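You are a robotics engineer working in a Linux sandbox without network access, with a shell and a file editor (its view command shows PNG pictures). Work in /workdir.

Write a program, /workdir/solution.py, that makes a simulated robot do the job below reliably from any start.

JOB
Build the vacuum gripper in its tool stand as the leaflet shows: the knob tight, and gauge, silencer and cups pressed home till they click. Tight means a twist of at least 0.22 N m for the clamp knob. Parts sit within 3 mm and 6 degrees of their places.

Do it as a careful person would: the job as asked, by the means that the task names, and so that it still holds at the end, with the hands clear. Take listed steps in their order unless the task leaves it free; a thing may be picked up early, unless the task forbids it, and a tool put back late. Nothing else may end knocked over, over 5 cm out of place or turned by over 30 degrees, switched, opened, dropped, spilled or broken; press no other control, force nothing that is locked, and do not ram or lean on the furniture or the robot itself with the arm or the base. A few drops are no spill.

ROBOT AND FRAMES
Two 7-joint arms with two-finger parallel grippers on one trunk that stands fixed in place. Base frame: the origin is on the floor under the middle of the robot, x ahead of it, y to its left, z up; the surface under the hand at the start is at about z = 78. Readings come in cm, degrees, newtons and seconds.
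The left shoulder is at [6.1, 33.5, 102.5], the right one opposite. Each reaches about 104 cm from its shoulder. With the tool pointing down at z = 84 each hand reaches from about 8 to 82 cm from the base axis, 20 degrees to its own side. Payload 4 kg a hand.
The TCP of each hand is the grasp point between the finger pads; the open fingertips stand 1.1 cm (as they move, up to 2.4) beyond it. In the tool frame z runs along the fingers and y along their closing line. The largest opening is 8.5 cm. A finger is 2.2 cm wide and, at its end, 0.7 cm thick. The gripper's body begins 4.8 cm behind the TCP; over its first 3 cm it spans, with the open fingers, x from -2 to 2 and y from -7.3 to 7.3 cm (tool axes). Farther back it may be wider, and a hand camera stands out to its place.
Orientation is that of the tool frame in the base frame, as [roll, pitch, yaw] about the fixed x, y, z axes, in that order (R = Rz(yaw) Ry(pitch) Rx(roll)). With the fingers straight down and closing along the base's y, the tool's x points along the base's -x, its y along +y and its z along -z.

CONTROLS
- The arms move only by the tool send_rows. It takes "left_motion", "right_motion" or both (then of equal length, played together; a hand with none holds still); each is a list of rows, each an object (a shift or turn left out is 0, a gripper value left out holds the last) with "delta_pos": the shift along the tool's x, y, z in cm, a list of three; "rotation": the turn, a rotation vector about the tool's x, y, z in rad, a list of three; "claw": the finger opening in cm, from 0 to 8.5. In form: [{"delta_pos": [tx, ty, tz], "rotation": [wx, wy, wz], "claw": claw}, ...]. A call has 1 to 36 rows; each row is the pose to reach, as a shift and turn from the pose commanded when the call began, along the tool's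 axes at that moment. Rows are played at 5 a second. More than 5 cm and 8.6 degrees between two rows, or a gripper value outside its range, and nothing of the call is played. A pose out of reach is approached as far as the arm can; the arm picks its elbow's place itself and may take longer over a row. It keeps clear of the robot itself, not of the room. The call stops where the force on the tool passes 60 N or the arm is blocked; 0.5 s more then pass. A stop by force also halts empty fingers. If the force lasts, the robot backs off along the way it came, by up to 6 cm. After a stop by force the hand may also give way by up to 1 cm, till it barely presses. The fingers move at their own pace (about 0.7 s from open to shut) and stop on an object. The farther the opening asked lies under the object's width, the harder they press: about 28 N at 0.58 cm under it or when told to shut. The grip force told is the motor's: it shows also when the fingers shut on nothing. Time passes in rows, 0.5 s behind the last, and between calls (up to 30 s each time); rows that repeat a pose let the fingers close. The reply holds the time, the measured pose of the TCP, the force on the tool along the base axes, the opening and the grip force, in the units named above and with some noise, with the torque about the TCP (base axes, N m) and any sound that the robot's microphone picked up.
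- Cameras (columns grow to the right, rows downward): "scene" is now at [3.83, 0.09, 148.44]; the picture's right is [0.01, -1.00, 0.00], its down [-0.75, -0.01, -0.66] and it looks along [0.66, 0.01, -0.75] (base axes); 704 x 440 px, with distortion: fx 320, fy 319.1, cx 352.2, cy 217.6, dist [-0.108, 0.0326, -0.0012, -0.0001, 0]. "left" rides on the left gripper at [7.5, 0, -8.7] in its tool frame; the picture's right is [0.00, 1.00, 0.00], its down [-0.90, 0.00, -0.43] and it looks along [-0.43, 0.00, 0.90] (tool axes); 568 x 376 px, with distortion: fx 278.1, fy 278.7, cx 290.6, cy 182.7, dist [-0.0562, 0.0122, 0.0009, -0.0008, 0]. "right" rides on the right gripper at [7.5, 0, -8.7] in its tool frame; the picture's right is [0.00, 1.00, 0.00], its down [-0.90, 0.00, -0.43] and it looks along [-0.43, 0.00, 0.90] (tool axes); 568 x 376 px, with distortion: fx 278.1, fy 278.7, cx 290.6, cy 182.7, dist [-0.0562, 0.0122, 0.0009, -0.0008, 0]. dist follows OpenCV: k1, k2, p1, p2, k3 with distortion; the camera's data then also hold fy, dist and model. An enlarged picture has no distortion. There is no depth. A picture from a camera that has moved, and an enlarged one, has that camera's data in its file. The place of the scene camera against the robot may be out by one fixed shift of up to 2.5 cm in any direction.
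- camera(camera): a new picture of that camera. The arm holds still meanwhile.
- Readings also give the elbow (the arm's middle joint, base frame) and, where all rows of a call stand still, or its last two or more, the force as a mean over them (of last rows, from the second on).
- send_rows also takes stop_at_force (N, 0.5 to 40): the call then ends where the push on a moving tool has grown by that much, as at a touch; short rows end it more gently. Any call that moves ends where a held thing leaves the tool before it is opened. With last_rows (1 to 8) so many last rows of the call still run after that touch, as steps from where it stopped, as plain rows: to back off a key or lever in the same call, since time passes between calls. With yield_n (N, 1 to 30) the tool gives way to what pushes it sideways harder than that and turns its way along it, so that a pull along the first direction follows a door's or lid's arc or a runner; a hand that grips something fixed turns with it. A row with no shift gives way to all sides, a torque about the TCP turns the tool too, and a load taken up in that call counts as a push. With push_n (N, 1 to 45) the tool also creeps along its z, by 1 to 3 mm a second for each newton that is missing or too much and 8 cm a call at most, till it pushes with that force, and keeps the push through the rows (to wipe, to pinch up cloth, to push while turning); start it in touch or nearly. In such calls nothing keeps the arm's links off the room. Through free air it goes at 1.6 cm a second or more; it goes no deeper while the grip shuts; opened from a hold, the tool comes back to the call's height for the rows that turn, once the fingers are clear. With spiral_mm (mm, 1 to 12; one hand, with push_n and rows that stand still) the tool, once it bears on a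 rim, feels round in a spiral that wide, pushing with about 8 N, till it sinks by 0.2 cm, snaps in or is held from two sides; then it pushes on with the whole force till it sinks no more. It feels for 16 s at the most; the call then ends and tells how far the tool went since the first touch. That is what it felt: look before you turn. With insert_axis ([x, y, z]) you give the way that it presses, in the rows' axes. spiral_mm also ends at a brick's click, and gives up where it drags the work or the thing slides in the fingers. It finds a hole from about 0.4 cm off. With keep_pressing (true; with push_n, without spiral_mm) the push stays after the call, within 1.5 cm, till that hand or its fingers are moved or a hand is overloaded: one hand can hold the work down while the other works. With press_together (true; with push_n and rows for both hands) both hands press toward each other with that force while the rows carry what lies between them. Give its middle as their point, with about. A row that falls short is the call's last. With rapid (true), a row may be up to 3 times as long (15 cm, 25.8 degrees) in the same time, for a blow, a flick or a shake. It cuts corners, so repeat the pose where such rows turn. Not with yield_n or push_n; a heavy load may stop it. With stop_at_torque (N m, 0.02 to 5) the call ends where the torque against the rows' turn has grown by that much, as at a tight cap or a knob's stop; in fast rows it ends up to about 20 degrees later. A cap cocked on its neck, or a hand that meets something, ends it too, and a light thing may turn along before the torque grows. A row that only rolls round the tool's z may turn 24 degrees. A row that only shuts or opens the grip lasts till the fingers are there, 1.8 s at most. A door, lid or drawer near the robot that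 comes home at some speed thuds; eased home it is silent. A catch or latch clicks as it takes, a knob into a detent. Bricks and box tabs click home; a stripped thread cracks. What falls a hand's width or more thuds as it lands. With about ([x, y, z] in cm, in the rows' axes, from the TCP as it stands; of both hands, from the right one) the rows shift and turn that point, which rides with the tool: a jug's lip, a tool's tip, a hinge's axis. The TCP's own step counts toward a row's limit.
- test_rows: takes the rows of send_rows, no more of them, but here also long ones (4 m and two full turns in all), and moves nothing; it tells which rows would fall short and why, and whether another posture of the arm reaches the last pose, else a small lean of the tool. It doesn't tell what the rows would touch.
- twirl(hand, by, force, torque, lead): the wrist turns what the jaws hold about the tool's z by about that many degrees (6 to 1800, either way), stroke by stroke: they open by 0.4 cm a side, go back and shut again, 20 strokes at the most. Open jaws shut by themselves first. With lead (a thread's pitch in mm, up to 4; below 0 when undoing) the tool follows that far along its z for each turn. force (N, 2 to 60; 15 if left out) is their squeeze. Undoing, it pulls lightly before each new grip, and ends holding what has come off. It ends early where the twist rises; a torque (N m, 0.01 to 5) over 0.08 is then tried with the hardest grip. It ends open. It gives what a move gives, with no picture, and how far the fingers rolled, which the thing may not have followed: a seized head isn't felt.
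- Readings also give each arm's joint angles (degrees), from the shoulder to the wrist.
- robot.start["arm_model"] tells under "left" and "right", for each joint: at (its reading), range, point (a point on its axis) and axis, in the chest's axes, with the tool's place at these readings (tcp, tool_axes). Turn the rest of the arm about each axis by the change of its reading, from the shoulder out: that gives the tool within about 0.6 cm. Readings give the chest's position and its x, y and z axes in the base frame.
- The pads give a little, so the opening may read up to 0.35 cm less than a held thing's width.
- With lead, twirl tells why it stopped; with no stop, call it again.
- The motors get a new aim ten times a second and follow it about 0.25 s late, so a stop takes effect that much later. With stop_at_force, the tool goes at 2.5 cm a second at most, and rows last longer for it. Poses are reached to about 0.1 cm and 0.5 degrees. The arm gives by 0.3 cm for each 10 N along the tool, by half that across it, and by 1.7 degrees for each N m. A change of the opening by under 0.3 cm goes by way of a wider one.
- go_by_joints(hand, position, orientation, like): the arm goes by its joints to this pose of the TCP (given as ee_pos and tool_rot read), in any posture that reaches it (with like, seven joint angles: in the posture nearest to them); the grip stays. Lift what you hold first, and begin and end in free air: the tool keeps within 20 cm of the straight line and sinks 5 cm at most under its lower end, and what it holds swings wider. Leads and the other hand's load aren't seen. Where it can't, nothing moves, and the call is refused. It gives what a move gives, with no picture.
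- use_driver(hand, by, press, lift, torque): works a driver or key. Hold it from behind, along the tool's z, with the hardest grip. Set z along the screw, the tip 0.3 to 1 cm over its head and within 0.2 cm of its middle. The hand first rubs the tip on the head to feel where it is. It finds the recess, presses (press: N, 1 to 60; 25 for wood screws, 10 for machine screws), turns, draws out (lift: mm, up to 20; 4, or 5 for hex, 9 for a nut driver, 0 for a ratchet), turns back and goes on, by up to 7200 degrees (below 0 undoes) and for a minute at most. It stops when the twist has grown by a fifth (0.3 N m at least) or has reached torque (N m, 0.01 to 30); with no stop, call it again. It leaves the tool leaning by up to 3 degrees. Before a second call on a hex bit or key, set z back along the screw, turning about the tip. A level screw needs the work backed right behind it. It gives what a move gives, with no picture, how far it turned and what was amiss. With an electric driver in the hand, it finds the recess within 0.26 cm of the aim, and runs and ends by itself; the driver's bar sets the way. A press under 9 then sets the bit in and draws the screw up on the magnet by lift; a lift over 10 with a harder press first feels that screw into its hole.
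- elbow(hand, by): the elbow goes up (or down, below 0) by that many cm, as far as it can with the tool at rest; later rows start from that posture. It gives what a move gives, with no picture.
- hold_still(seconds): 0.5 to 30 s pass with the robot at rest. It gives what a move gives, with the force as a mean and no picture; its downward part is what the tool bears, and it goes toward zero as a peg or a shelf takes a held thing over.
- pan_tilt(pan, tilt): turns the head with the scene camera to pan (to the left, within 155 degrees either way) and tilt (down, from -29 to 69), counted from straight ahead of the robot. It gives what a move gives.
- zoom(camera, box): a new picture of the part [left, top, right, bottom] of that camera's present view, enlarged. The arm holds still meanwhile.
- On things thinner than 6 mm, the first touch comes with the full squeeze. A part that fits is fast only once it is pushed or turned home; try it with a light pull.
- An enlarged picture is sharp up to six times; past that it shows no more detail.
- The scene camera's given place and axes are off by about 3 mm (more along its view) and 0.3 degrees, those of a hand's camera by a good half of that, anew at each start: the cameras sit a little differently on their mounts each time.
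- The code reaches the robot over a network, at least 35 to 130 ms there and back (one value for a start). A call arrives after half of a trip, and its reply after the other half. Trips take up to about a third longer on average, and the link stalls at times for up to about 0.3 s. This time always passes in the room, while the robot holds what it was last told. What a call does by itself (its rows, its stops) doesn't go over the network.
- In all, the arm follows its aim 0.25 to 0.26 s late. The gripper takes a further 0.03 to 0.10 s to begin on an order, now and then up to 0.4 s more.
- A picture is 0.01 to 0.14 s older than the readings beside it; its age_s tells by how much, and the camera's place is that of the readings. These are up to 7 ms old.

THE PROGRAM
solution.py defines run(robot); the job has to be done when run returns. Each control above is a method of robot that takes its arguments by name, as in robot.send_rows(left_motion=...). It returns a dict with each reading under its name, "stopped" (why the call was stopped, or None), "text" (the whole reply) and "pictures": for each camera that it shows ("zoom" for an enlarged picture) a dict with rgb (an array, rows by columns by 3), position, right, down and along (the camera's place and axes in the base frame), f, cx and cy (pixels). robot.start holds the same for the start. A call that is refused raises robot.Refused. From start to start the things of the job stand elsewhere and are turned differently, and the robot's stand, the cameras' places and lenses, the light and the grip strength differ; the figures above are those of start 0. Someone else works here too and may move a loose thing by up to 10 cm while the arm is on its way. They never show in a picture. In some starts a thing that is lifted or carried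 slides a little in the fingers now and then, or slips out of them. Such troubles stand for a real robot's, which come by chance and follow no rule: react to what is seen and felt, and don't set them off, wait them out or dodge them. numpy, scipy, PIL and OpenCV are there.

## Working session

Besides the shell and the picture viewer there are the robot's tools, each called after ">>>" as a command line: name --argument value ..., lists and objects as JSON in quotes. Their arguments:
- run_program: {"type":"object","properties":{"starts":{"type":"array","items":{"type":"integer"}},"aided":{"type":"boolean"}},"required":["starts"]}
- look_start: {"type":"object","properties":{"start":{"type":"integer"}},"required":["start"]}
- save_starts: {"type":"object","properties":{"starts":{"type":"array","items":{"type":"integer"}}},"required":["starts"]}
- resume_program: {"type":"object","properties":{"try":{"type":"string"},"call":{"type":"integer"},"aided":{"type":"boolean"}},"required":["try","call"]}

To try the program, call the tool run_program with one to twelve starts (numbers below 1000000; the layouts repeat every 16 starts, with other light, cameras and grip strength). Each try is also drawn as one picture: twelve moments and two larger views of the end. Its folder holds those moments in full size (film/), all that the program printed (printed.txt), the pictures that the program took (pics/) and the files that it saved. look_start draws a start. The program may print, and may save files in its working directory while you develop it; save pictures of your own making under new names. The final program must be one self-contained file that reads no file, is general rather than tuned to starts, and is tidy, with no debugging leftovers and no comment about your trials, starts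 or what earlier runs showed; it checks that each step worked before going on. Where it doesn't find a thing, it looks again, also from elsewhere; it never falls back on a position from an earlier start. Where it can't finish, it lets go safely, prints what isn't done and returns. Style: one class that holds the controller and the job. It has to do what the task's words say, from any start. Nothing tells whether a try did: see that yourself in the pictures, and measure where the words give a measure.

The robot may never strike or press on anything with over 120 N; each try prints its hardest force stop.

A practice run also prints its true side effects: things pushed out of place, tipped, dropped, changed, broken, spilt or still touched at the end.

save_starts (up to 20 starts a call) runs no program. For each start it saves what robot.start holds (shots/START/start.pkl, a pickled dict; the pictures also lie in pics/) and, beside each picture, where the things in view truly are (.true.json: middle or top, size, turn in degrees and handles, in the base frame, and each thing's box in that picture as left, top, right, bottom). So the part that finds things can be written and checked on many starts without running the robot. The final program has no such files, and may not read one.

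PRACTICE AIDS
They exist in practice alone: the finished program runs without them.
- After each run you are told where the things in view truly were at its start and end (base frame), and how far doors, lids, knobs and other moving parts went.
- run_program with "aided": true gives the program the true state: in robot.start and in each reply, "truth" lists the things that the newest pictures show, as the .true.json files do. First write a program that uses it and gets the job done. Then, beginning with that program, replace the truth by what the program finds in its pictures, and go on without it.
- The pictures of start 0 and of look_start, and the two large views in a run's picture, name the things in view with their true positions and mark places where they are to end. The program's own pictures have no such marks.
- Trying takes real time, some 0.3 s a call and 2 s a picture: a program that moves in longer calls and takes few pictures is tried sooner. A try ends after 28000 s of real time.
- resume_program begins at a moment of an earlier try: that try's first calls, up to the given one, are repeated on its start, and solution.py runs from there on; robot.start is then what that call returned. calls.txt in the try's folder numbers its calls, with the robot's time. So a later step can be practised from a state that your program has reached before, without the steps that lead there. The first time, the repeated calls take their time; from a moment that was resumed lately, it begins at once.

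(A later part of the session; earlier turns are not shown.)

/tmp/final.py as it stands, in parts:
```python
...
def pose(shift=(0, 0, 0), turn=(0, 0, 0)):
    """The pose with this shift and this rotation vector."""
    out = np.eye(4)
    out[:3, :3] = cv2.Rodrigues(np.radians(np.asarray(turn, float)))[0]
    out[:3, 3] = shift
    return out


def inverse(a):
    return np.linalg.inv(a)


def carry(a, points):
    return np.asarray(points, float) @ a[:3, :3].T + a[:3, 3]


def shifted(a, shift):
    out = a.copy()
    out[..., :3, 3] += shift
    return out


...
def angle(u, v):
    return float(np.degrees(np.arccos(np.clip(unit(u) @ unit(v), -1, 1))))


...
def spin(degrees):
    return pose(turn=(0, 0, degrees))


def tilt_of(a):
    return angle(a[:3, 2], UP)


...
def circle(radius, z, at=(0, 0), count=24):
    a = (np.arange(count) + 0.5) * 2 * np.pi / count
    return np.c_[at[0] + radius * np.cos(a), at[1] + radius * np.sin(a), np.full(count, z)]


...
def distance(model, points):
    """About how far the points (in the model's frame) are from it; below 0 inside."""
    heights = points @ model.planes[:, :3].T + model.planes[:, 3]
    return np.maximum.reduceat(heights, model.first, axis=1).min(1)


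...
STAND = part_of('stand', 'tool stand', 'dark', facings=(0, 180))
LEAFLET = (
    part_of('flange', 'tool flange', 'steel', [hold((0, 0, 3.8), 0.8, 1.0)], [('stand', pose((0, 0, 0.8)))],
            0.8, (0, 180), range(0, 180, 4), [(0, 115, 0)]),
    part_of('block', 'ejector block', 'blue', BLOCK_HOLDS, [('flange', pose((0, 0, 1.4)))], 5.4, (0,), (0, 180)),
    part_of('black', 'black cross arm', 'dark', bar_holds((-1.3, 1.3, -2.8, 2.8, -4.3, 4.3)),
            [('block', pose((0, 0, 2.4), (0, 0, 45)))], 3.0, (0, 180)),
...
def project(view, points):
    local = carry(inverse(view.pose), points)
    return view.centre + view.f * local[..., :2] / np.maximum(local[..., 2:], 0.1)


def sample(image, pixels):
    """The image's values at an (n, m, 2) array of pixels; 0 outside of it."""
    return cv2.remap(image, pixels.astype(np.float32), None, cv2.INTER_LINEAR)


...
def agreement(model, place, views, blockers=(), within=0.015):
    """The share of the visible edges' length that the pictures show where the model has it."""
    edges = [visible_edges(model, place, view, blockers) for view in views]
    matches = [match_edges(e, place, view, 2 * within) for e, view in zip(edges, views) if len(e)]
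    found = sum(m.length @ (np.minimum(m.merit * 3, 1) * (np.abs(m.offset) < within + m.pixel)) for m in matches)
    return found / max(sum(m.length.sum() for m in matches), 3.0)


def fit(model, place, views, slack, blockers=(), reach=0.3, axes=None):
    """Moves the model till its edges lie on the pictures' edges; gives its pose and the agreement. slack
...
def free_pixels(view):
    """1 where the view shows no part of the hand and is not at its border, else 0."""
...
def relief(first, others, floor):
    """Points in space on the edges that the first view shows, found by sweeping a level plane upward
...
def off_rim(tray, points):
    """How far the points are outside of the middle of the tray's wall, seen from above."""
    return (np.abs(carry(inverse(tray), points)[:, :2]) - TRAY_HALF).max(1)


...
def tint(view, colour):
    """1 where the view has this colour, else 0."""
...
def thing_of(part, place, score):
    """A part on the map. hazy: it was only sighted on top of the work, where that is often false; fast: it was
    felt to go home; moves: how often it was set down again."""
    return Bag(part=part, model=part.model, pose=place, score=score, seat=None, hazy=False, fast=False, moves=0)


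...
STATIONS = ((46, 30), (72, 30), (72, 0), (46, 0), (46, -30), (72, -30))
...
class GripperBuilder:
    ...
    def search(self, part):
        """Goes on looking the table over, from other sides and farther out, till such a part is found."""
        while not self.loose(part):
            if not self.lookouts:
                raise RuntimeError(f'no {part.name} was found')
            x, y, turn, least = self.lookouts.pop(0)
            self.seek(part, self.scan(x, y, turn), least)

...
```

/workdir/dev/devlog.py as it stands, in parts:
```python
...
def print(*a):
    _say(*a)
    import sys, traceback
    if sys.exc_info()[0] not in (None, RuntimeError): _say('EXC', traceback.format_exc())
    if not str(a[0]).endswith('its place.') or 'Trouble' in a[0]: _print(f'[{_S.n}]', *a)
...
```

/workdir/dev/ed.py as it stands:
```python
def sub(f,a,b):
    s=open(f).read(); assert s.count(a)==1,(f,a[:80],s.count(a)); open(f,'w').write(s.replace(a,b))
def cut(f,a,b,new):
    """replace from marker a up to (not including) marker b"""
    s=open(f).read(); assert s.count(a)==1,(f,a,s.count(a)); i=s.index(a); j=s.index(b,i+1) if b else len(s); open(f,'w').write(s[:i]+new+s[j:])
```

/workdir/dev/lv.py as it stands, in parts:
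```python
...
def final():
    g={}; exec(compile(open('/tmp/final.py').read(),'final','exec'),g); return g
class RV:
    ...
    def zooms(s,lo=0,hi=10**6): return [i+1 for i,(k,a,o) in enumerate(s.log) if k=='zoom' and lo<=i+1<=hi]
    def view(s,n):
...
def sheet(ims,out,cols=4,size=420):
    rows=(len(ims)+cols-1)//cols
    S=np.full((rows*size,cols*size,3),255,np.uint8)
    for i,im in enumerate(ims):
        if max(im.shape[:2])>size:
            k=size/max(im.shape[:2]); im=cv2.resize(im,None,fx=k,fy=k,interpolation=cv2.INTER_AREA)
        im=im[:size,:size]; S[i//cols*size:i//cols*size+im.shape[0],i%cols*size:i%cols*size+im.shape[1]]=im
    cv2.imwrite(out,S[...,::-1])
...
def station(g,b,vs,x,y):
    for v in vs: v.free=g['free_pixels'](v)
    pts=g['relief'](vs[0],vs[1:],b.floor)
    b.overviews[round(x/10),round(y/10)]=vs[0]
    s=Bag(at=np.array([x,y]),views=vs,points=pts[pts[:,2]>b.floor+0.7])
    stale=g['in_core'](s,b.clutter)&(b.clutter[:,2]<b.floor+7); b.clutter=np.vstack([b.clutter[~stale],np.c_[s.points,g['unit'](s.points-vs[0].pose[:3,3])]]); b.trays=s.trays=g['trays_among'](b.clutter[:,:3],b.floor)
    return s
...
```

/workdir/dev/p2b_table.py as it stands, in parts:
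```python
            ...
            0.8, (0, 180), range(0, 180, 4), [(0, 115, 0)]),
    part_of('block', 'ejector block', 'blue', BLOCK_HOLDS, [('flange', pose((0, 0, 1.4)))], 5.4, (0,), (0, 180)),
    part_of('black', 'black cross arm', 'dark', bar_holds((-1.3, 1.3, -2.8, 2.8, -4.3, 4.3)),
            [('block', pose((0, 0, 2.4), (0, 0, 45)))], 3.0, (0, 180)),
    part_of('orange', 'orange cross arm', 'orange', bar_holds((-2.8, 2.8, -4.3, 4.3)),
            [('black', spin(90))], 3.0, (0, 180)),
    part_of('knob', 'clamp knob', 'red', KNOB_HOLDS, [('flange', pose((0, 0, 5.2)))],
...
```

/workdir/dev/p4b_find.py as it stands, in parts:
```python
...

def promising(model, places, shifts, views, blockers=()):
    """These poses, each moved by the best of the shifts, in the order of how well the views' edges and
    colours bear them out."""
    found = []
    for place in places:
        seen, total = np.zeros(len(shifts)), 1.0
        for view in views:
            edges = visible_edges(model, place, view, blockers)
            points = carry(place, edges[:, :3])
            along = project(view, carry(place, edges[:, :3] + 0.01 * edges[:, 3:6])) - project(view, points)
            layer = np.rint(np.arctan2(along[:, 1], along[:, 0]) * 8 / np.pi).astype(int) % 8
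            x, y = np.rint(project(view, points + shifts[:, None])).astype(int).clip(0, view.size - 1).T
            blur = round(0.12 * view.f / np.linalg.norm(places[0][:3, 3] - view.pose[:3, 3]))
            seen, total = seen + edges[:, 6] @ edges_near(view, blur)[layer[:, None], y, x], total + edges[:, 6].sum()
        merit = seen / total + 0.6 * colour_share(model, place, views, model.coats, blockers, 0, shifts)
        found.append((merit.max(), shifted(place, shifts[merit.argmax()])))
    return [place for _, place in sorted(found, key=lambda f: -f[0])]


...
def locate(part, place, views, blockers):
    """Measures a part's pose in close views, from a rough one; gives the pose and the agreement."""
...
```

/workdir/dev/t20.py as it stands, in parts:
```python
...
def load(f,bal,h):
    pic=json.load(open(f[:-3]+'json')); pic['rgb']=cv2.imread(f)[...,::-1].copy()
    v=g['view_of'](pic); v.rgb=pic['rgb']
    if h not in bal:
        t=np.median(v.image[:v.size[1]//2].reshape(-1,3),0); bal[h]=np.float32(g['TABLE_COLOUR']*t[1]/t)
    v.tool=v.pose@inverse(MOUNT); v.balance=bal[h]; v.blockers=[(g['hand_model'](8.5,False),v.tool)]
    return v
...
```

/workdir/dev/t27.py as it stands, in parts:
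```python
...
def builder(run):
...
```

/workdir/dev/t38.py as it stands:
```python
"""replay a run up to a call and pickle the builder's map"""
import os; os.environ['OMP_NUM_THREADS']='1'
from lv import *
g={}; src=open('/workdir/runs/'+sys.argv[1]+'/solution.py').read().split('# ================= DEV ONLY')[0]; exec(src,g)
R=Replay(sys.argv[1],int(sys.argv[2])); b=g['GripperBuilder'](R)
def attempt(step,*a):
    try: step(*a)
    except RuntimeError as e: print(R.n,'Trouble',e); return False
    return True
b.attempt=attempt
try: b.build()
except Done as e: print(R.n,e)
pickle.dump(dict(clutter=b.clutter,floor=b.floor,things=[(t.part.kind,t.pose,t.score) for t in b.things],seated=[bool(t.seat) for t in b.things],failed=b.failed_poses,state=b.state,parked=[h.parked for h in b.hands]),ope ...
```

```bash
cd /workdir/dev; cat devlog.py | cut -c1-240; cat rep.sh seg.sh ed.py mk.sh; cat t31.py | cut -c1-240
```

```text
# ================= DEV ONLY =================
import pickle, time
np.set_printoptions(suppress=True, precision=2, linewidth=200)
_LOG = []; _S = Bag(n=0, b=None, lines=[], t0=time.time())
def _say(*a):
    _S.lines.append(f"[{_S.n} {_S.b.state['clock']:.0f}s] " + ' '.join(str(x) for x in a))
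def _fmt(p): return f"{p[:3,3].round(2)} y{heading(p):.1f} t{tilt_of(p):.1f}"
def _tf(p): t = hand_terms(p); return f"{t[:3].round(1)} y{t[3]:.0f} lean{t[4:6].round(0)}"
class _Spy:
    def __init__(s, r): s.r = r; s.start = r.start; s.Refused = r.Refused
    def __getattr__(s, k):
        def f(**a):
            _S.n += 1
            try: out = getattr(s.r, k)(**a)
            except s.r.Refused as e:
                _LOG.append((k, a, str(e))); raise
            o = dict(out); o['pictures'] = {c: {q: v for q, v in p.items() if q != 'rgb'} for c, p in out.get('pictures', {}).items()}
            _LOG.append((k, a, o))
            if k == 'test_rows' and 'fall short' in out['text']: _say('SHORT', out['text'][:300])
            if out.get('heard'): _say('heard', out['heard'])
            if k in ('twirl', 'elbow') or 'push_n' in a or (out.get('stopped') and 'as much as was asked' not in out['stopped']):
                _say(k, {q: v for q, v in a.items() if 'motion' not in q and q != 'insert_axis'}, '->', (out.get('stopped') or '')[:90], {q: v for q, v in out.items() if q in ('fingers rolled', 'strokes') or 'since' in q})
            return out
        return f
def _wrap(name, after=None, before=None):
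    old = getattr(GripperBuilder, name)
    def new(self, *a, **k):
        pre = before(self, *a, **k) if before else None
        t = time.process_time(); out = old(self, *a, **k); _S.dt = time.process_time() - t
        if after: after(self, out, pre, *a, **k)
        return out
    setattr(GripperBuilder, name, new)
_wrap('calibrate', lambda s, o, p, st: _say('calib', o, _fmt(st.pose), [(h.mount[:3, 3].round(2), turn_of(inverse(MOUNT) @ h.mount).round(2)) for h in s.hands], 'floor', round(s.floor, 3)))
def _things(s): return '; '.join(f"{t.part.kind} {carry(t.pose, t.model.middle)[:2].round(0)} t{tilt_of(t.pose):.0f} {t.score:.2f}" for t in s.things if not t.seat and (t.score > 1 or any(t is u for u in [u for u in s.things if u.part is t.
_wrap('survey', lambda s, o, p: _say('survey', len(s.clutter), _things(s)))
_wrap('recover', lambda s, o, p, part: _say('recovered', _things(s)))
_wrap('plan', lambda s, o, p, *a: _say(f"plan {o.take.thing.part.kind} {o.hand.name} c{o.cost:.1f} hold{o.take.hold.at} take {_tf(o.take.tool)} -> {'seat' if o.goal.seat else 'TABLE'} {_tf(o.goal.pose @ inverse(o.take.grip))} ({_S.dt:.1f}s)
_loc = locate
def locate(part, place, views, blockers):
    p, m = _loc(part, place, views, blockers)
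    _say(f"  locate {part.kind} {_fmt(p)} moved {(p[:3,3]-place[:3,3]).round(2)} m{m:.2f} c{colour_share(part.model, p, views, part.model.coats, blockers):.2f}"); return p, m
_fit = fit
def fit(*a, **k):
    o = _fit(*a, **k); _S.fits = getattr(_S, 'fits', [])[-8:] + [o[1]]; return o
def _d(a, b): d = inverse(a) @ b; return f"{d[:3,3].round(2)} {turn_of(d).round(1)}"
_wrap('measure_grip', lambda s, o, p, h, v, l: _say('  grip', (carry(h.load.grip, h.load.hold.at) - carry(p, h.load.hold.at)).round(2), turn_of(h.load.grip @ inverse(p)).round(1), np.round(_S.fits, 2), 'w', s.reading(h, 'width'), s.reading(
_wrap('measure_host', lambda s, o, p, seat, v: _say('  host', seat.host, _d(p, s.built[seat.host].pose), round(_S.fits[-1], 2)), lambda s, seat, v: s.built[seat.host].pose)
_wrap('insert', lambda s, o, p, h, g: _say('  insert', o, 'err', ((s.tool(h) @ h.load.grip)[:3, 3] - g.pose[:3, 3]).round(2), 'F', s.reading(h, 'contact_force'), 'calls', _S.n - p), lambda s, h, g: _S.n)
def _claim(s, t):
    for seat in s.open_seats(t.part):
        if np.linalg.norm(s.seat_pose(seat)[:2, 3] - t.pose[:2, 3]) < 1: _say('  seat error', _fmt(inverse(s.seat_pose(seat)) @ t.pose))
_wrap('claim', None, _claim)
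_wrap('straighten', lambda s, o, p, h, seat: _S.n > p[0] and _say('  STRAIGHTEN', seat.host if seat.part.kind in ('sleeve', 'cup') else 'own-' + seat.part.kind, round(p[1], 1), 'F', p[2], s.reading(h, 'contact_force'), 'went', (s.tool(h)[:3
_wrap('unwind', None, lambda s, h: _say('UNWIND', h.name, s.reading(h, 'joint angles')))
_print = print
def print(*a):
    _say(*a)
    import sys, traceback
    if sys.exc_info()[0] not in (None, RuntimeError): _say('EXC', traceback.format_exc())
    if not str(a[0]).endswith('its place.') or 'Trouble' in a[0]: _print(f'[{_S.n}]', *a)
def run(robot):
    _S.b = GripperBuilder(_Spy(robot))
    try: _S.b.run()
    finally:
        if type(robot).__name__ != 'Replay':
            pickle.dump((robot.start, _LOG), open('log.pkl', 'wb')); open('dev.txt', 'w').write('\n'.join(_S.lines) + '\n')
            _print('real', round(time.time() - _S.t0), 'cpu', round(time.process_time()), 'MB', __import__('resource').getrusage(0).ru_maxrss // 1024)
#!/bin/bash
# rep.sh NNN : digest of a batch
for d in /workdir/runs/$1_*; do echo "== $d"; python3 - $d <<'P'
import sys,re
L=open(sys.argv[1]+'/dev.txt').read().splitlines()
for i,l in enumerate(L):
    m=re.search(r' m(\d\.\d\d) c(\d\.\d\d)',l)
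    odd=('Trouble' in l or 'UNWIND' in l or 'STRAIGHTEN' in l or 'EXC' in l or 'SHORT' in l or 'TABLE' in l or 'insert False' in l or 'spiral' in l or 'moved.' in l or 'calib False' in l or ('heard' in l and 'snap' not in l) or (m and float(m[1])<0.65))
    g=re.search(r'grip \[([^\]]*)\] \[([^\]]*)\] \[([^\]]*)\]',l)
    if g and (max(abs(float(x)) for x in g[1].split())>0.3 or max(abs(float(x)) for x in g[2].split())>3 or max(float(x) for x in g[3].split())<0.6): odd=True
    e=re.search(r'seat error \[([^\]]*)\]',l)
    if e and max(abs(float(x)) for x in e[1].split())>0.2: odd=True
    p=re.search(r'plan \w+ \w+ c([\d.]+)',l)
    if p and float(p[1])>28: odd=True
    if odd: print(l[:170])
print('snaps',sum('snap' in l for l in L),'twirl',[re.search(r"rolled': ([\d.]+)",l)[1] for l in L if 'twirl' in l and 'rolled' in l],'sleeves',sum('sleeve is in' in l for l in L))
P
done
#!/bin/bash
# seg.sh run lo hi
awk -F'[][ ]' -v a=$2 -v b=$3 '{n=$2+0; if (n>=a && n<=b) print}' /workdir/runs/$1/dev.txt | cut -c1-${4:-200}
def sub(f,a,b):
    s=open(f).read(); assert s.count(a)==1,(f,a[:80],s.count(a)); open(f,'w').write(s.replace(a,b))
def cut(f,a,b,new):
    """replace from marker a up to (not including) marker b"""
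    s=open(f).read(); assert s.count(a)==1,(f,a,s.count(a)); i=s.index(a); j=s.index(b,i+1) if b else len(s); open(f,'w').write(s[:i]+new+s[j:])
#!/bin/bash
# mk.sh [final] : build solution.py
cd /workdir/dev
cat p0_head.py p1_shapes.py p2_parts.py p2b_table.py p3_fit.py p4_stereo.py p4b_find.py p5_arm.py p6_class.py > /tmp/final.py
if [ "$1" = final ]; then cp /tmp/final.py ../solution.py; else cat /tmp/final.py devlog.py $1 > ../solution.py; fi
python3 -c "exec(open('/workdir/solution.py').read())" && wc -l ../solution.py
from t27 import *
ims=[]; R={}
for d,kind,at in pickle.load(open('lying.pkl','rb')):
    r=R.setdefault(d['run'],RV(g,d['run'])); vs=[r.view(n) for n in d['calls']][::-1]
    for v in vs: v.free=free_pixels(v)
    s=Bag(at=np.array(d['at']),views=vs,points=d['points'],trays=d['trays']); p=PARTS[kind]; t0=time.time()
    F=sorted(sightings(chart_of(s,d['floor']),p,0.5,True),key=lambda t:-t.score); print(d['run'],kind,at,f'{time.time()-t0:.1f}s')
    for i,t in enumerate([t for t in F if np.linalg.norm(carry(t.pose,p.model.middle)[:2]-at)<3][:2]):
        c=carry(t.pose,p.model.middle); print('   ',c,f"t{tilt_of(t.pose):.0f} score {t.score:.2f} m{agreement(p.model,t.pose,vs):.2f} col {colour_share(p.model,t.pose,vs,p.model.coats):.2f} spill {spill(p,t.pose,vs):.2f}")
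        v=vs[0]; im=cv2.resize(v.rgb,None,fx=6,fy=6,interpolation=cv2.INTER_CUBIC)
        for q in project(v,carry(t.pose,visible_edges(p.model,t.pose,v,[])[:,:3])): cv2.circle(im,tuple(int(a) for a in q*6+2.5),1,(255,0,255),-1)
        q=(project(v,c)*6).astype(int); ims.append(im[max(q[1]-150,0):q[1]+150,max(q[0]-150,0):q[0]+150]) if i==0 else 0
    print('    others',[round(t.score,2) for t in F if np.linalg.norm(carry(t.pose,p.model.middle)[:2]-at)>=3][:4])
sheet(ims,'/tmp/a.png',4,300)
```

```bash
cd /workdir/dev; pip list 2>/dev/null | head -30; cat > t50.py <<'E'
import os; os.environ['OMP_NUM_THREADS']='1'
from lv import *
run='029_start179'
g=final(); globals().update({k:v for k,v in g.items() if not k.startswith('__') and k!='run'})
r=RV(g,run); S=pickle.load(open('/tmp/state179.pkl','rb')); P={p.kind:p for p in LEAFLET+(STAND,)}
things=[thing_of(P[k],p,s) for k,p,s in S['things']]
ims=[]
for calls in ((160,158,156),(174,172,170),(167,165,163)):
    vs=[r.view(n) for n in calls]
    for v in vs: v.free=free_pixels(v)
    pts=relief(vs[0],vs[1:],r.floor); pts=pts[pts[:,2]>r.floor+0.7]
    col=sample(cv2.dilate(tint(vs[0],'dark'),np.ones((5,5))),project(vs[0],pts)[None])[0]>0
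    off=np.min([distance(t.model,carry(inverse(t.pose),pts)) for t in things if t.part.kind!='black'],0)>0.4
    im=np.full((600,600,3),255,np.uint8); im2=im.copy()
    d=np.array([np.cos(np.radians(-42)),np.sin(np.radians(-42))])
    for p,c,o in zip(pts,col,off):
        colr=(255,0,0) if c and o else (0,0,255) if o else (170,170,170)
        cv2.circle(im,(int(300+(p[1]-2)*15),int(300+(p[0]-61)*15)),1,colr,-1)
        q=p[:2]-(59.8,3.9)
        if abs(d[0]*q[1]-d[1]*q[0])<3: cv2.circle(im2,(int(300+(q@d)*25),int(400-(p[2]-78)*25)),1,colr,-1)
    ims+=[im,im2]
sheet(ims[0::2]+ims[1::2],'/tmp/s.png',3,600)
E
python t38.py 029_start179 153; cp /tmp/state.pkl /tmp/state179.pkl; cp /tmp/state.pkl cache/state179.pk; python t50.py
```

```text
The tool flange is in its place.
The ejector block is in its place.
153 Trouble the black cross arm slipped out of the fingers
153 end
```

View /tmp/s.png

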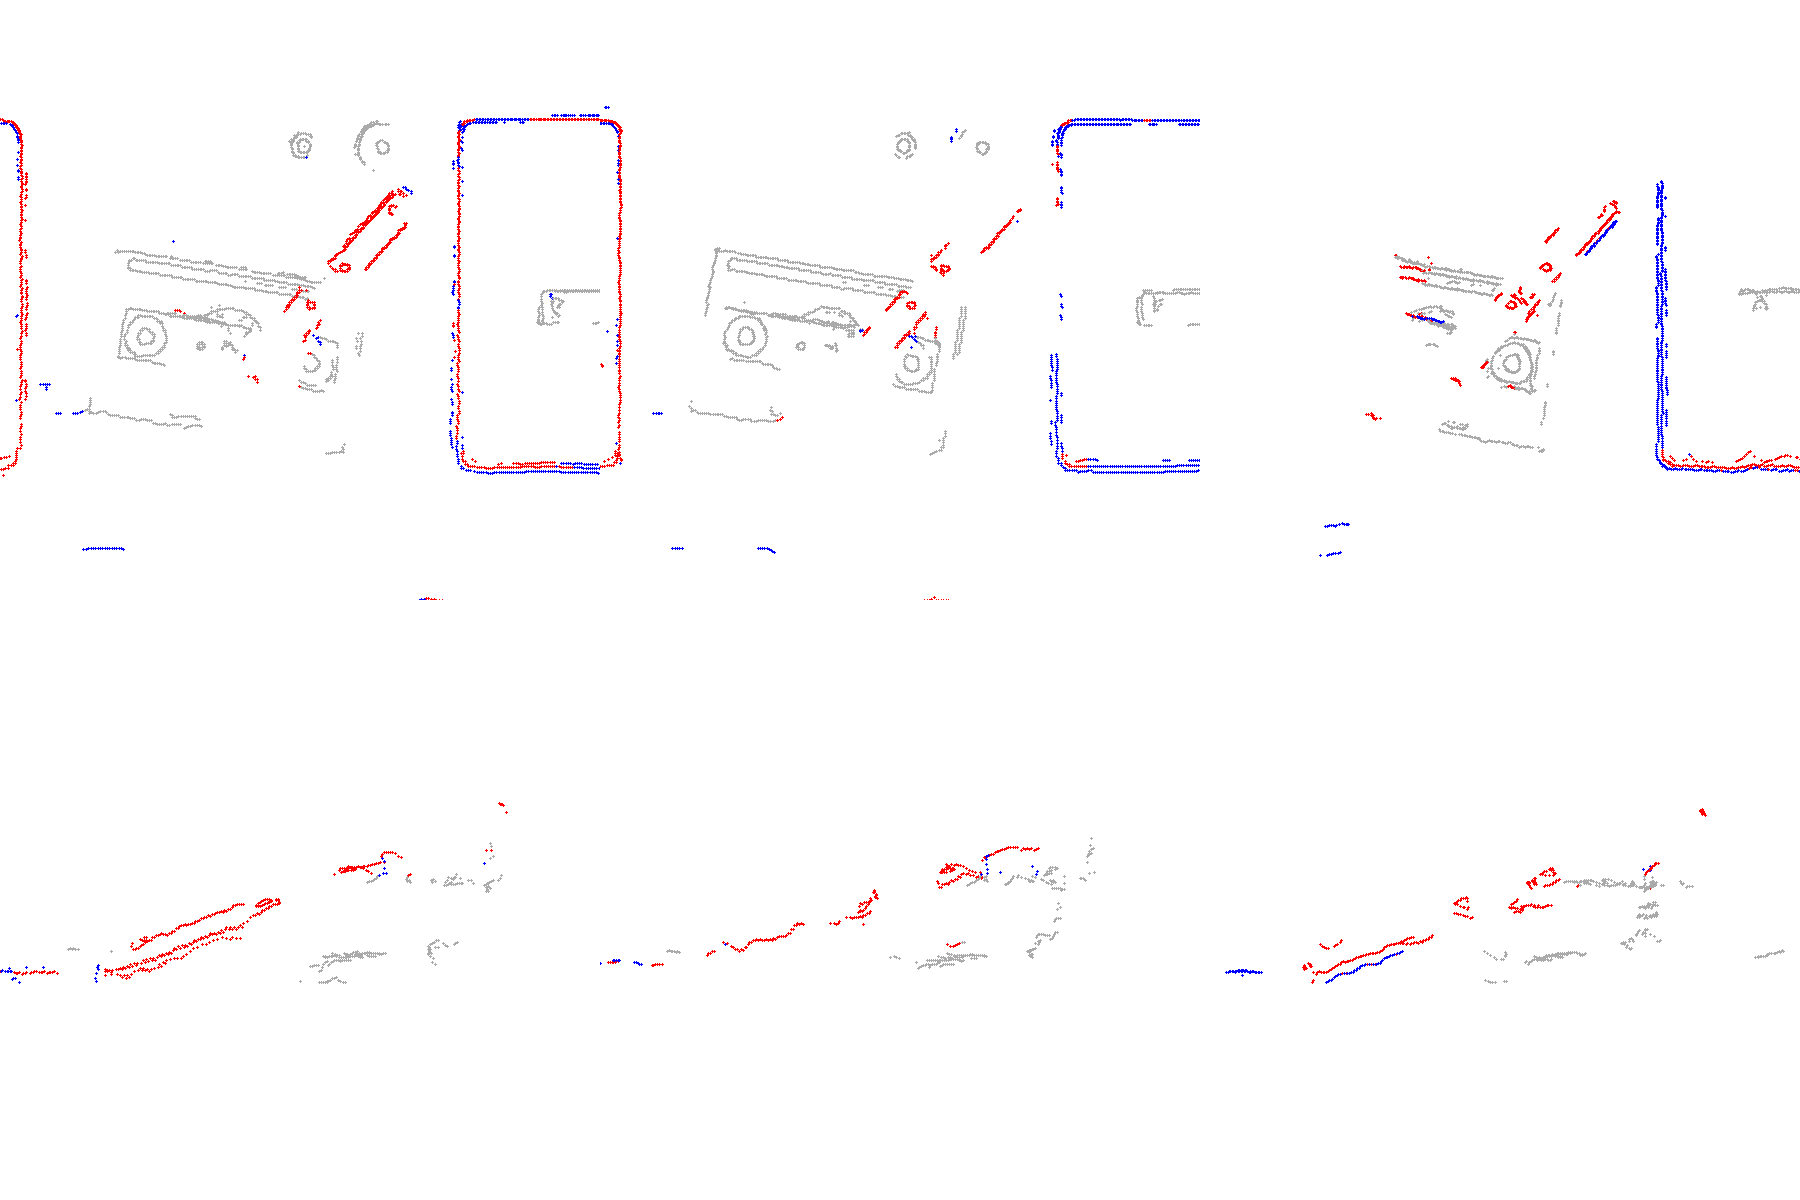

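```bash
cd /workdir/dev; cat > t51.py <<'E'
"""collect logged close views of parts with a well fitted pose -> cache/closeups.pkl"""
import os; os.environ['OMP_NUM_THREADS']='1'
from lv import *
from multiprocessing import Pool
g=final(); P={p.kind:p for p in g['LEAFLET']+(g['STAND'],)}
def job(d):
    run=os.path.basename(d)
    try: r=RV(g,run)
    except Exception as e: return []
    out=[]
    for l in r.txt:
        m=re.search(r'\[(\d+) .*locate (\w+) \[([^\]]*)\] y(\S+) t(\S+) .* m(\S+) c',l)
        if m and float(m[6])>0.65:
            at=np.array([float(x) for x in m[3].split()]); n=int(m[1]); ns=r.zooms(n-3,n)[-2:]
            if len(ns)==2: out.append(dict(run=run,calls=ns,kind=m[2],at=at,yaw=float(m[4]),tilt=float(m[5]),match=float(m[6]),z=at[2]-r.floor))
    return out
R=sum(map(job,sorted(glob.glob('/workdir/runs/02[1-9]_*'))),[])
pickle.dump(R,open('cache/closeups.pk','wb'))
import collections; print(collections.Counter((d['kind'],d['tilt']>20,d['z']>0.75) for d in R))
for d in R:
    if d['tilt']>20: print(d)
E
python t51.py | cut -c1-220
```

```text
Counter({('cup', False, np.False_): 128, ('sleeve', False, np.False_): 127, ('sleeve', False, np.True_): 125, ('cup', False, np.True_): 122, ('flange', False, np.False_): 50, ('block', False, np.False_): 49, ('knob', Fal
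{'run': '021_start138', 'calls': [545, 547], 'kind': 'cup', 'at': array([ 62.61, -25.1 ,  79.57]), 'yaw': 167.2, 'tilt': 80.9, 'match': 0.91, 'z': np.float64(1.600999999999999)}
{'run': '023_start153', 'calls': [295, 297], 'kind': 'silencer', 'at': array([68.76, -3.18, 79.42]), 'yaw': 6.2, 'tilt': 92.6, 'match': 0.93, 'z': np.float64(1.4399999999999977)}
{'run': '023_start157', 'calls': [255, 257], 'kind': 'gauge', 'at': array([ 48.81, -35.55,  78.35]), 'yaw': -154.0, 'tilt': 64.5, 'match': 0.72, 'z': np.float64(0.36299999999999955)}
{'run': '023_start157', 'calls': [277, 279], 'kind': 'gauge', 'at': array([ 48.96, -35.57,  78.49]), 'yaw': -150.9, 'tilt': 67.7, 'match': 0.92, 'z': np.float64(0.5030000000000001)}
{'run': '024_start173', 'calls': [272, 274], 'kind': 'gauge', 'at': array([ 48.85, -35.52,  78.34]), 'yaw': -102.7, 'tilt': 64.9, 'match': 0.82, 'z': np.float64(0.38000000000000966)}
{'run': '025_start169', 'calls': [294, 296], 'kind': 'silencer', 'at': array([68.73, -3.21, 79.43]), 'yaw': 8.2, 'tilt': 92.5, 'match': 0.95, 'z': np.float64(1.4480000000000075)}
{'run': '029_start185', 'calls': [322, 324], 'kind': 'silencer', 'at': array([68.77, -3.26, 79.41]), 'yaw': 6.1, 'tilt': 92.1, 'match': 0.97, 'z': np.float64(1.4380000000000024)}
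{'run': '029_start189', 'calls': [241, 243], 'kind': 'gauge', 'at': array([ 48.84, -35.62,  78.45]), 'yaw': 78.4, 'tilt': 64.8, 'match': 0.91, 'z': np.float64(0.46999999999999886)}
```

```bash
cd /workdir/dev; python - <<'E'
from ed import *
f='p4b_find.py'
sub(f,'''def promising(model, places, shifts, views, blockers=()):
    """These poses, each moved by the best of the shifts, in the order of how well the views' edges and
    colours bear them out."""''','''def promising(model, places, shifts, views, blockers=(), within=0.12):
    """These poses, each moved by the best of the shifts, in the order of how well the views' edges and
    colours bear them out."""''')
sub(f,"blur = round(0.12 * view.f","blur = round(within * view.f")
s=open(f).read().rstrip('\n')+'''


def heaps(model, points):
    """Where the points lie thickest in a room as long as the model: poses with x along the heap, thickest first."""
    points, found = points[np.unique(np.rint(points / 0.4), axis=0, return_index=True)[1]], []
    axes = [spin(yaw) @ pose(turn=(0, tip, 0)) for yaw in range(0, 180, 6) for tip in range(-48, 49, 8)]
    while len(points) > 4 and len(found) < 6:
        pairs = cKDTree(points).query_pairs(model.radius, output_type='ndarray')
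        steps = points[pairs[:, 0]] - points[pairs[:, 1]]
        nearness = (np.exp(-np.sum((steps @ axis[:3, 1:3]) ** 2, 1) / 4) for axis in axes)
        counts = np.array([np.bincount(pairs.ravel(), np.repeat(near, 2), len(points)) for near in nearness])
        axis, middle = np.unravel_index(counts.argmax(), counts.shape)
        heap = shifted(axes[axis], points[middle])
        local = carry(inverse(heap), points)
        inside = (np.abs(local[:, 0]) < model.radius + 1) & (np.hypot(*local[:, 1:].T) < 2.5)
        if counts.max() > 1.5 * model.radius:
            found.append(heap @ pose((local[inside].min(0) + local[inside].max(0)) / 2))
            points = points[~inside]
        else:
            break
    return found


def tumbled(part, heap, views, blockers):
    """Measures a part that lies in any way about the heap, by ever finer trials; gives the pose and the agreement."""
    model, chance, core = part.model, np.random.default_rng(0), pose(part.model.skin.mean(0))
    yaws, span, sway = ((-4, 0, 4), (3, 1.2, 1.2), (15, 5, 3)) if model.radius > 5 else (range(0, 180, 30), 1.5, 15)
    places = [heap @ spin(yaw) @ pose(turn=(roll, 0, 0)) @ inverse(core) for yaw in yaws for roll in range(0, 360, 30)]
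    for scale in (1, 0.55, 0.3):
        shifts = scale * span * chance.uniform(-1, 1, (400, 3)) @ heap[:3, :3].T
        best = promising(model, places, shifts, views, blockers, 0.3 * scale)[:6]
        places = best + [place @ core @ pose(turn=scale * chance.normal(0, sway, 3)) @ inverse(core)
                         for place in best for _ in range(8)]
    fits = [fit(model, place, views, (1, 1, 1, 10, 10, 10), blockers, 0.4) for place in best]
    return max(fits, key=lambda f: f[1])
'''
s=s.replace("shifts = scale * span * chance.uniform(-1, 1, (400, 3)) @ heap[:3, :3].T","shifts = (scale * chance.uniform(-1, 1, (400, 3)) * span) @ heap[:3, :3].T")
open(f,'w').write(s)
E
./mk.sh; cat > t52.py <<'E'
"""tumbled() on logged close views from a noisy heap"""
import os; os.environ['OMP_NUM_THREADS']='1'
from lv import *
import time, random
from multiprocessing import Pool
cv2.setNumThreads(1)
g=final(); globals().update({k:v for k,v in g.items() if not k.startswith('__')})
P={p.kind:p for p in LEAFLET+(STAND,)}
C=pickle.load(open('cache/closeups.pk','rb')); random.seed(1); random.shuffle(C)
N=int(sys.argv[1]); kinds=sys.argv[2].split(',') if len(sys.argv)>2 else [p.kind for p in LEAFLET]
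J=[]
for k in kinds:
    J+=[d for d in C if d['kind']==k and d['tilt']<1 and d['z']<0.75][:N]+[d for d in C if d['kind']==k and d['tilt']>20]
def truth(d,vs):
    p=P[d['kind']]
    if d['tilt']<1: return pose(d['at'],(0,0,d['yaw']))
    c=[pose(d['at'],(0,0,a))@pose(turn=(0,d['tilt'],0)) for a in range(0,360,3)]
    return fit(p.model,max(c,key=lambda q:agreement(p.model,q,vs,(),0.06)),vs,(1,1,1,9,9,9),(),0.2)[0]
def job(d):
    r=RV(g,d['run']); vs=[r.view(n) for n in d['calls']]; p=P[d['kind']]; T=truth(d,vs); rng=np.random.default_rng(d['calls'][0])
    mid=carry(T,p.model.skin.mean(0)); long=p.model.radius>5
    if long: heap=pose(mid,(0,0,d['yaw']))@pose(rng.normal(0,(1.2,0.5,0.5)),rng.normal(0,(0,4,2.5)))
    else: heap=pose(mid+rng.normal(0,0.6,3),(0,0,rng.uniform(0,180)))@pose(turn=(0,rng.uniform(-40,40),0))
    t0=time.process_time(); q,m=tumbled(p,heap,vs,[]); dt=time.process_time()-t0
    a=angle(q[:3,2],T[:3,2]); a=min(a,180-a) if p.kind=='sleeve' else a
    e=np.linalg.norm(carry(q,p.model.middle)-carry(T,p.model.middle))
    return d,a,e,m,agreement(p.model,T,vs),dt
with Pool(2) as pool: R=pool.map(job,J,1)
for k in kinds:
    Rk=[r for r in R if r[0]['kind']==k]; ok=[r for r in Rk if r[1]<6 and r[2]<0.25]
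    print(k,len(ok),'/',len(Rk),'m',np.round([r[3] for r in ok],2).min(initial=9),'t %.1f'%np.mean([r[5] for r in Rk]),' | '.join(f"{r[0]['run'][-3:]}:{r[0]['calls'][0]} a{r[1]:.0f} e{r[2]:.1f} m{r[3]:.2f}/{r[4]:.2f}" for r in Rk if not(r[1]<6 and r[2]<0.25)))
E
time python t52.py 8
```

```text
1877 ../solution.py
flange 0 / 8 m 9.0 t 12.0 161:121 a179 e4.6 m0.80/0.88 | 157:105 a178 e4.6 m0.81/0.82 | 185:121 a178 e4.6 m0.91/0.93 | 159:103 a180 e4.6 m0.88/0.89 | 178:104 a179 e4.6 m0.88/0.90 | 169:119 a178 e4.6 m1.00/1.00 | 150:116 a179 e4.6 m0.65/0.66 | 163:102 a177 e4.5 m0.79/0.75
block 5 / 8 m 0.94 t 17.7 178:126 a180 e0.7 m1.00/0.98 | 162:126 a180 e0.7 m1.00/0.98 | 134:174 a180 e0.7 m0.98/0.97
black 1 / 8 m 0.9 t 15.7 160:143 a178 e2.9 m0.89/0.92 | 163:143 a179 e2.8 m0.86/0.89 | 168:166 a179 e2.8 m0.89/0.90 | 192:192 a179 e2.8 m0.89/0.91 | 170:171 a178 e2.9 m0.89/0.92 | 162:146 a180 e2.8 m0.80/0.86 | 158:151 a179 e2.8 m0.84/0.88
orange 1 / 8 m 0.81 t 15.4 192:212 a180 e2.8 m0.83/0.91 | 151:165 a179 e2.8 m0.87/0.85 | 171:170 a179 e2.8 m0.87/0.89 | 185:166 a180 e2.9 m0.85/0.88 | 152:193 a177 e2.8 m0.79/0.85 | 174:172 a179 e2.8 m0.84/0.89 | 161:167 a180 e2.8 m0.87/0.94
knob 8 / 8 m 0.88 t 8.0 
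gauge 12 / 12 m 0.73 t 8.6 
silencer 11 / 11 m 0.79 t 7.8 
sleeve 8 / 8 m 0.79 t 5.9 
cup 9 / 9 m 0.86 t 9.6 
real	7m38.343s
user	14m49.179s
sys	0m5.596s
```

```bash
cd /workdir/dev; cat t27.py t29.py | cut -c1-250; ls cache; python - <<'E'
import json; print(json.load(open('/workdir/shots/3/pics/000_scene.true.json'))['things'][:3])
E
```

```text
"""offline planner on cached surveys: whole sequence"""
import os; os.environ['OMP_NUM_THREADS']='1'
from lv import *
import time
g=final(); globals().update(g)
np.set_printoptions(suppress=True,precision=1)
PARTS={p.kind:p for p in (STAND,)+LEAFLET}
def builder(run):
    d=pickle.load(open(f'cache/{run}.pkl','rb')); st=pickle.load(open('../runs/'+run+'/log.pkl','rb'))[0]
    b=GripperBuilder(Bag(start=st)); b.roughness=lambda p:0; b.floor=d['floor']; b.clutter=d['clutter']; b.trays=trays_among(b.clutter[:,:3],b.floor)
    b.things=[thing_of(PARTS[k],p,s) for k,p,s in d['things'] if s>0.95]
    for t in b.things:
        if t.part is STAND: b.built['stand']=t; t.seat=True
        elif tilt_of(t.pose)<3: t.pose=upright(t.pose,b.floor+0.4*any(off_rim(y,t.pose[None,:3,3])[0]<0 for y in b.trays))
    for h in b.hands: h.parked=True
    return b
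def step(b,p,things=None):
    o=b.plan(things or b.loose(p),b.hands)
    for h in b.hands: h.parked=h is not o.hand
    th=o.take.thing; lean=lambda T: round(angle(T[:3,2],-UP))
    th.pose=o.goal.pose
    if o.goal.seat: th.fast=True; th.pose=b.seat_pose(o.goal.seat); th.seat=o.goal.seat; o.goal.seat.thing=th; b.built[p.kind]=th
    else: th.moves+=1
    return f"{p.kind[:3]}{o.hand.name[0].upper()}{o.cost:.0f}/{lean(o.take.tool)}"+('' if o.goal.seat else '*')+(f'h{[h is o.take.hold for h in p.holds].index(True)}' if o.take.hold.cost>3.5 else '')
def one(run):
    b=builder(run); out=[]; t0=time.time(); worst=0
    for p in LEAFLET:
        while b.open_seats(p):
            t=time.time()
            try: out.append(step(b,p))
            except Exception as e: out.append('FAIL '+p.kind); return run,out
            worst=max(worst,time.time()-t)
    return run,out+[f'{time.time()-t0:.0f}s {worst:.1f}']
if __name__=='__main__':
    from multiprocessing import Pool
    with Pool(2) as p:
        for n,o in p.imap(one,[f[6:-4] for f in sorted(glob.glob('cache/*.pkl'))]): print(int(n[9:])%16,*o,flush=True)
from t27 import *
for f in sorted(glob.glob('cache/*.pkl')):
    d=pickle.load(open(f,'rb')); n=int(f[15:-4])%16; T=truth_of(n); out=[]; used=set()
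    for k,p,s in d['things']:
        c=carry(p,MODELS[k].middle); j=[i for i,t in enumerate(T) if t['kind']==k and np.linalg.norm(c[:2]-t['centre'][:2])<1.2]
        if j: used.add(j[0]); out+=[f'low {k} {s:.2f}'] if s<1.2 else []
        else: out.append(f'FALSE {k} {c[:2].round()} t{tilt_of(p):.0f} {s:.2f}')
    print(f[6:-4],n,out,'MISSING',[(t['kind'],t['centre'],t['tilt']) for i,t in enumerate(T) if i not in used])
018_start101.pkl
018_start105.pkl
018_start110.pkl
018_start97.pkl
019_start124.pkl
020_start128.pkl
020_start130.pkl
020_start131.pkl
020_start132.pkl
021_start134.pkl
021_start135.pkl
021_start138.pkl
022_start150.pkl
022_start151.pkl
022_start152.pkl
022_start154.pkl
023_start153.pkl
023_start155.pkl
023_start157.pkl
023_start158.pkl
closeups.pk
state179.pk
[{'name': 'tool stand', 'centre': [64.4, -2.7, 78.8], 'size': [17.0, 11.0, 1.6], 'yaw': -99.0, 'tilt': 0, 'foot_top_z': [78.0, 79.6], 'box': [319, 204, 387, 244]}, {'name': 'tool flange', 'centre': [84.1, 25.9, 81.4], 'size': [5.6, 5.6, 6.8], 'yaw': -23.0, 'tilt': 0, 'foot_top_z': [78.0, 84.8], 'box': [250, 160, 265, 184]}, {'name': 'ejector block', 'centre': [53.6, 32.7, 79.9], 'size': [14.4, 3.4, 3.1], 'yaw': -99.0, 'tilt': 0, 'foot_top_z': [78.4, 81.5], 'box': [182, 245, 244, 269]}]
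```

```bash
cd /workdir/dev; python - <<'E'
from ed import *
f='p4b_find.py'
cut(f,'def heaps(','\x00' if 0 else None,'''def heaps(part, station, points):
    """Where those of the scan's points that have the part's colour lie thickest, in a room as long as the
    part: poses with x along the heap, the thickest first."""
    radius, view, found = part.model.radius, station.views[0], []
    points = points[sample(cv2.dilate(tint(view, part.colour), np.ones((5, 5))), project(view, points)[None])[0] > 0]
    points = points[np.unique(np.rint(points / 0.4), axis=0, return_index=True)[1]]
    axes = [spin(yaw) @ pose(turn=(0, tip, 0)) for yaw in range(0, 180, 6) for tip in range(-48, 49, 8)]
    while len(points) and len(found) < 8:
        pairs = cKDTree(points).query_pairs(radius, output_type='ndarray')
        steps = points[pairs[:, 0]] - points[pairs[:, 1]]
        nearness = (np.exp(-np.sum((steps @ axis[:3, 1:3]) ** 2, 1) / 4) for axis in axes)
        counts = np.array([np.bincount(pairs.ravel(), np.repeat(near, 2), len(points)) for near in nearness])
        if counts.max() < 1.5 * radius:
            break
        axis, middle = np.unravel_index(counts.argmax(), counts.shape)
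        heap = shifted(axes[axis], points[middle])
        local = carry(inverse(heap), points)
        inside = (np.abs(local[:, 0]) < radius + 1) & (np.hypot(*local[:, 1:].T) < 2.5)
        found.append(heap @ pose(np.percentile(local[inside], (5, 95), 0).mean(0)))
        points = points[~inside]
    return found


def tumbled(part, heap, views, blockers):
    """Measures a part that may lie in any way about the heap, by ever finer trials; gives the pose and the
    agreement."""
    model, chance, core = part.model, np.random.default_rng(0), pose(part.model.skin.mean(0))
    yaws, span, sway = ((-4, 0, 4), (3, 1.2, 1.2), (15, 5, 3)) if model.radius > 5 else (range(0, 180, 30), 1.5, 15)
    places = [heap @ spin(yaw) @ pose(turn=(roll, 0, 0)) @ inverse(core) for yaw in yaws for roll in range(0, 360, 30)]
    for scale in (1, 0.55, 0.3):
        shifts = (scale * chance.uniform(-1, 1, (400, 3)) * span) @ heap[:3, :3].T
        places = [place for place in places if tilt_of(place) < np.max(part.rests) + 25]
        best = promising(model, places, shifts, views, blockers, 0.3 * scale)[:6]
        places = best + [place @ core @ pose(turn=scale * chance.normal(0, sway, 3)) @ inverse(core)
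                         for place in best for _ in range(8)]
    fits = [fit(model, place, views, (1, 1, 1, 10, 10, 10), blockers, 0.4) for place in best]
    return locate(part, max(fits, key=lambda f: f[1])[0], views, blockers)
''')
f='p2b_table.py'
sub(f,"[('flange', pose((0, 0, 1.4)))], 5.4, (0,), (0, 180)),","[('flange', pose((0, 0, 1.4)))],\n            5.4, (0,), (0, 180), [(90, 0, 0)]),")
sub(f,"(0, 0, 45)))], 3.0, (0, 180)),","(0, 0, 45)))], 3.0, (0, 180), tips=[(90, 0, 0)]),")
sub(f,"[('black', spin(90))], 3.0, (0, 180)),","[('black', spin(90))], 3.0, (0, 180), tips=[(90, 0, 0)]),")
E
./mk.sh; cat > t53.py <<'E'
"""heaps(): rank and error of each true part's heap in the survey scans, when that part is unknown"""
import os; os.environ['OMP_NUM_THREADS']='1'
from t27 import *
from multiprocessing import Pool
cv2.setNumThreads(1)
def odd_points(b,s,things):
    p=s.points; keep=(p[:,2]<b.floor+9)&(np.linalg.norm(p[:,:2]-s.at,axis=1)<22)
    for tray in b.trays: keep&=(np.abs(off_rim(tray,p))>0.7)|(p[:,2]>b.floor+2.2)
    for t in things: keep&=distance(t.model,carry(inverse(t.pose),p))>0.45
    return p[keep]
def job(run):
    b=builder(run); r=RV(g,run); n=int([l for l in r.txt if ' calib True' in l][0][1:].split()[0]); zs=r.zooms(n+1)[:18]; out=[]
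    for i,(x,y) in enumerate(STATIONS):
        vs=[r.view(k) for k in zs[3*i:3*i+3]][::-1]
        for v in vs: v.free=free_pixels(v)
        pts=relief(vs[0],vs[1:],b.floor); s=Bag(at=np.array([x,y]),views=vs,points=pts[pts[:,2]>b.floor+0.7])
        for t in b.things:
            c=carry(t.pose,t.model.skin.mean(0))
            if t.part is STAND or np.linalg.norm(c[:2]-s.at)>14: continue
            t0=time.process_time(); H=heaps(t.part,s,odd_points(b,s,[u for u in b.things if u is not t])); dt=time.process_time()-t0
            e=[np.linalg.norm(h[:3,3]-c) for h in H]; k=int(np.argmin(e)) if H and min(e)<4 else -1
            err=carry(inverse(H[k]),c) if k>=0 else np.zeros(3); a=angle(H[k][:3,0],t.pose[:3,0]) if k>=0 else 0
            out.append((t.part.kind,k,len(H),err,min(a,180-a),dt,run,i))
    return out
if __name__=='__main__':
    with Pool(2) as p: R=sum(p.map(job,[f[6:-4] for f in sorted(glob.glob('cache/02*.pkl'))],1),[])
    for p in LEAFLET:
        A=[r for r in R if r[0]==p.kind]; E=np.array([r[3] for r in A if r[1]>=0])
        print(p.kind,'ranks',[r[1] for r in A][:30],'heaps',np.mean([r[2] for r in A]).round(1),'rms',np.sqrt((E**2).mean(0)),'max',np.abs(E).max(0),'t %.1f'%max(r[5] for r in A),np.round([r[4] for r in A]) if p.model.radius>5 else '', 'missed',sum(r[1]<0 for r in A),'/',len(A))
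E
time python t53.py
```

```text
1882 ../solution.py
flange ranks [2, 0, 0, 0, 0, 2, 3, 0] heaps 5.0 rms [0.1 0.7 0.2] max [0.1 1.1 0.4] t 2.3  missed 0 / 8
block ranks [0, 0, 0, 0, 0, 0, 0, 0, 0, 0, 0, 0] heaps 1.5 rms [0.3 0.7 0.7] max [0.5 1.  1.1] t 1.0 [0. 0. 3. 0. 0. 1. 5. 0. 4. 4. 0. 0.] missed 0 / 12
black ranks [0, 0, 0, 0, 0, 0, 0, 0, 0, 0, 0, 0, 1, 0, 1] heaps 2.0 rms [0.4 0.2 0.2] max [0.8 0.5 0.6] t 1.8 [4. 4. 0. 0. 4. 1. 6. 4. 1. 0. 0. 2. 0. 1. 3.] missed 0 / 15
orange ranks [0, 0, 0, 0, 0, 0, 0, 0, 0, 0, 0] heaps 1.3 rms [0.3 0.2 0.3] max [0.7 0.4 0.8] t 0.5 [0. 2. 0. 3. 0. 2. 0. 0. 2. 0. 0.] missed 0 / 11
knob ranks [0, 0, 0, 1, 0, 0, 1, 0, 1, 0, 1, 2, 0, 0] heaps 2.1 rms [0.2 0.5 0.5] max [0.5 0.9 0.8] t 0.3  missed 0 / 14
gauge ranks [0, 1, -1, 0, 2, 1, 6, 3, 0, 2, 1, 0] heaps 7.2 rms [0.2 0.2 1.4] max [0.4 0.4 1.6] t 1.1  missed 1 / 12
silencer ranks [0, 1, 3, 0, 0, 1, 0, 1, 0, 0, 0, -1] heaps 2.4 rms [0.2 0.2 0.2] max [0.2 0.2 0.5] t 0.4  missed 1 / 12
sleeve ranks [0, 2, 5, 0, 0, 0, 0, 0, 0, 0, 0, 3, 3, 0, 2, 6, 0, 0, 0, 0, 1, 0, 4, 5, 3, 3, 5, 0, 0, 0] heaps 5.1 rms [0.1 0.2 0.6] max [0.3 0.6 1. ] t 0.6  missed 1 / 49
cup ranks [0, 0, 0, 2, 0, 0, 0, 0, 1, 3, 3, 3, 0, 5, 1, 2, 0, 0, 3, 2, 0, 0, 5, 2, 0, 0, 0, 2, 5, 3] heaps 3.9 rms [0.2 0.7 0.8] max [0.5 1.4 1.3] t 0.4  missed 0 / 47
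real	2m22.988s
user	4m24.131s
sys	0m3.611s
```

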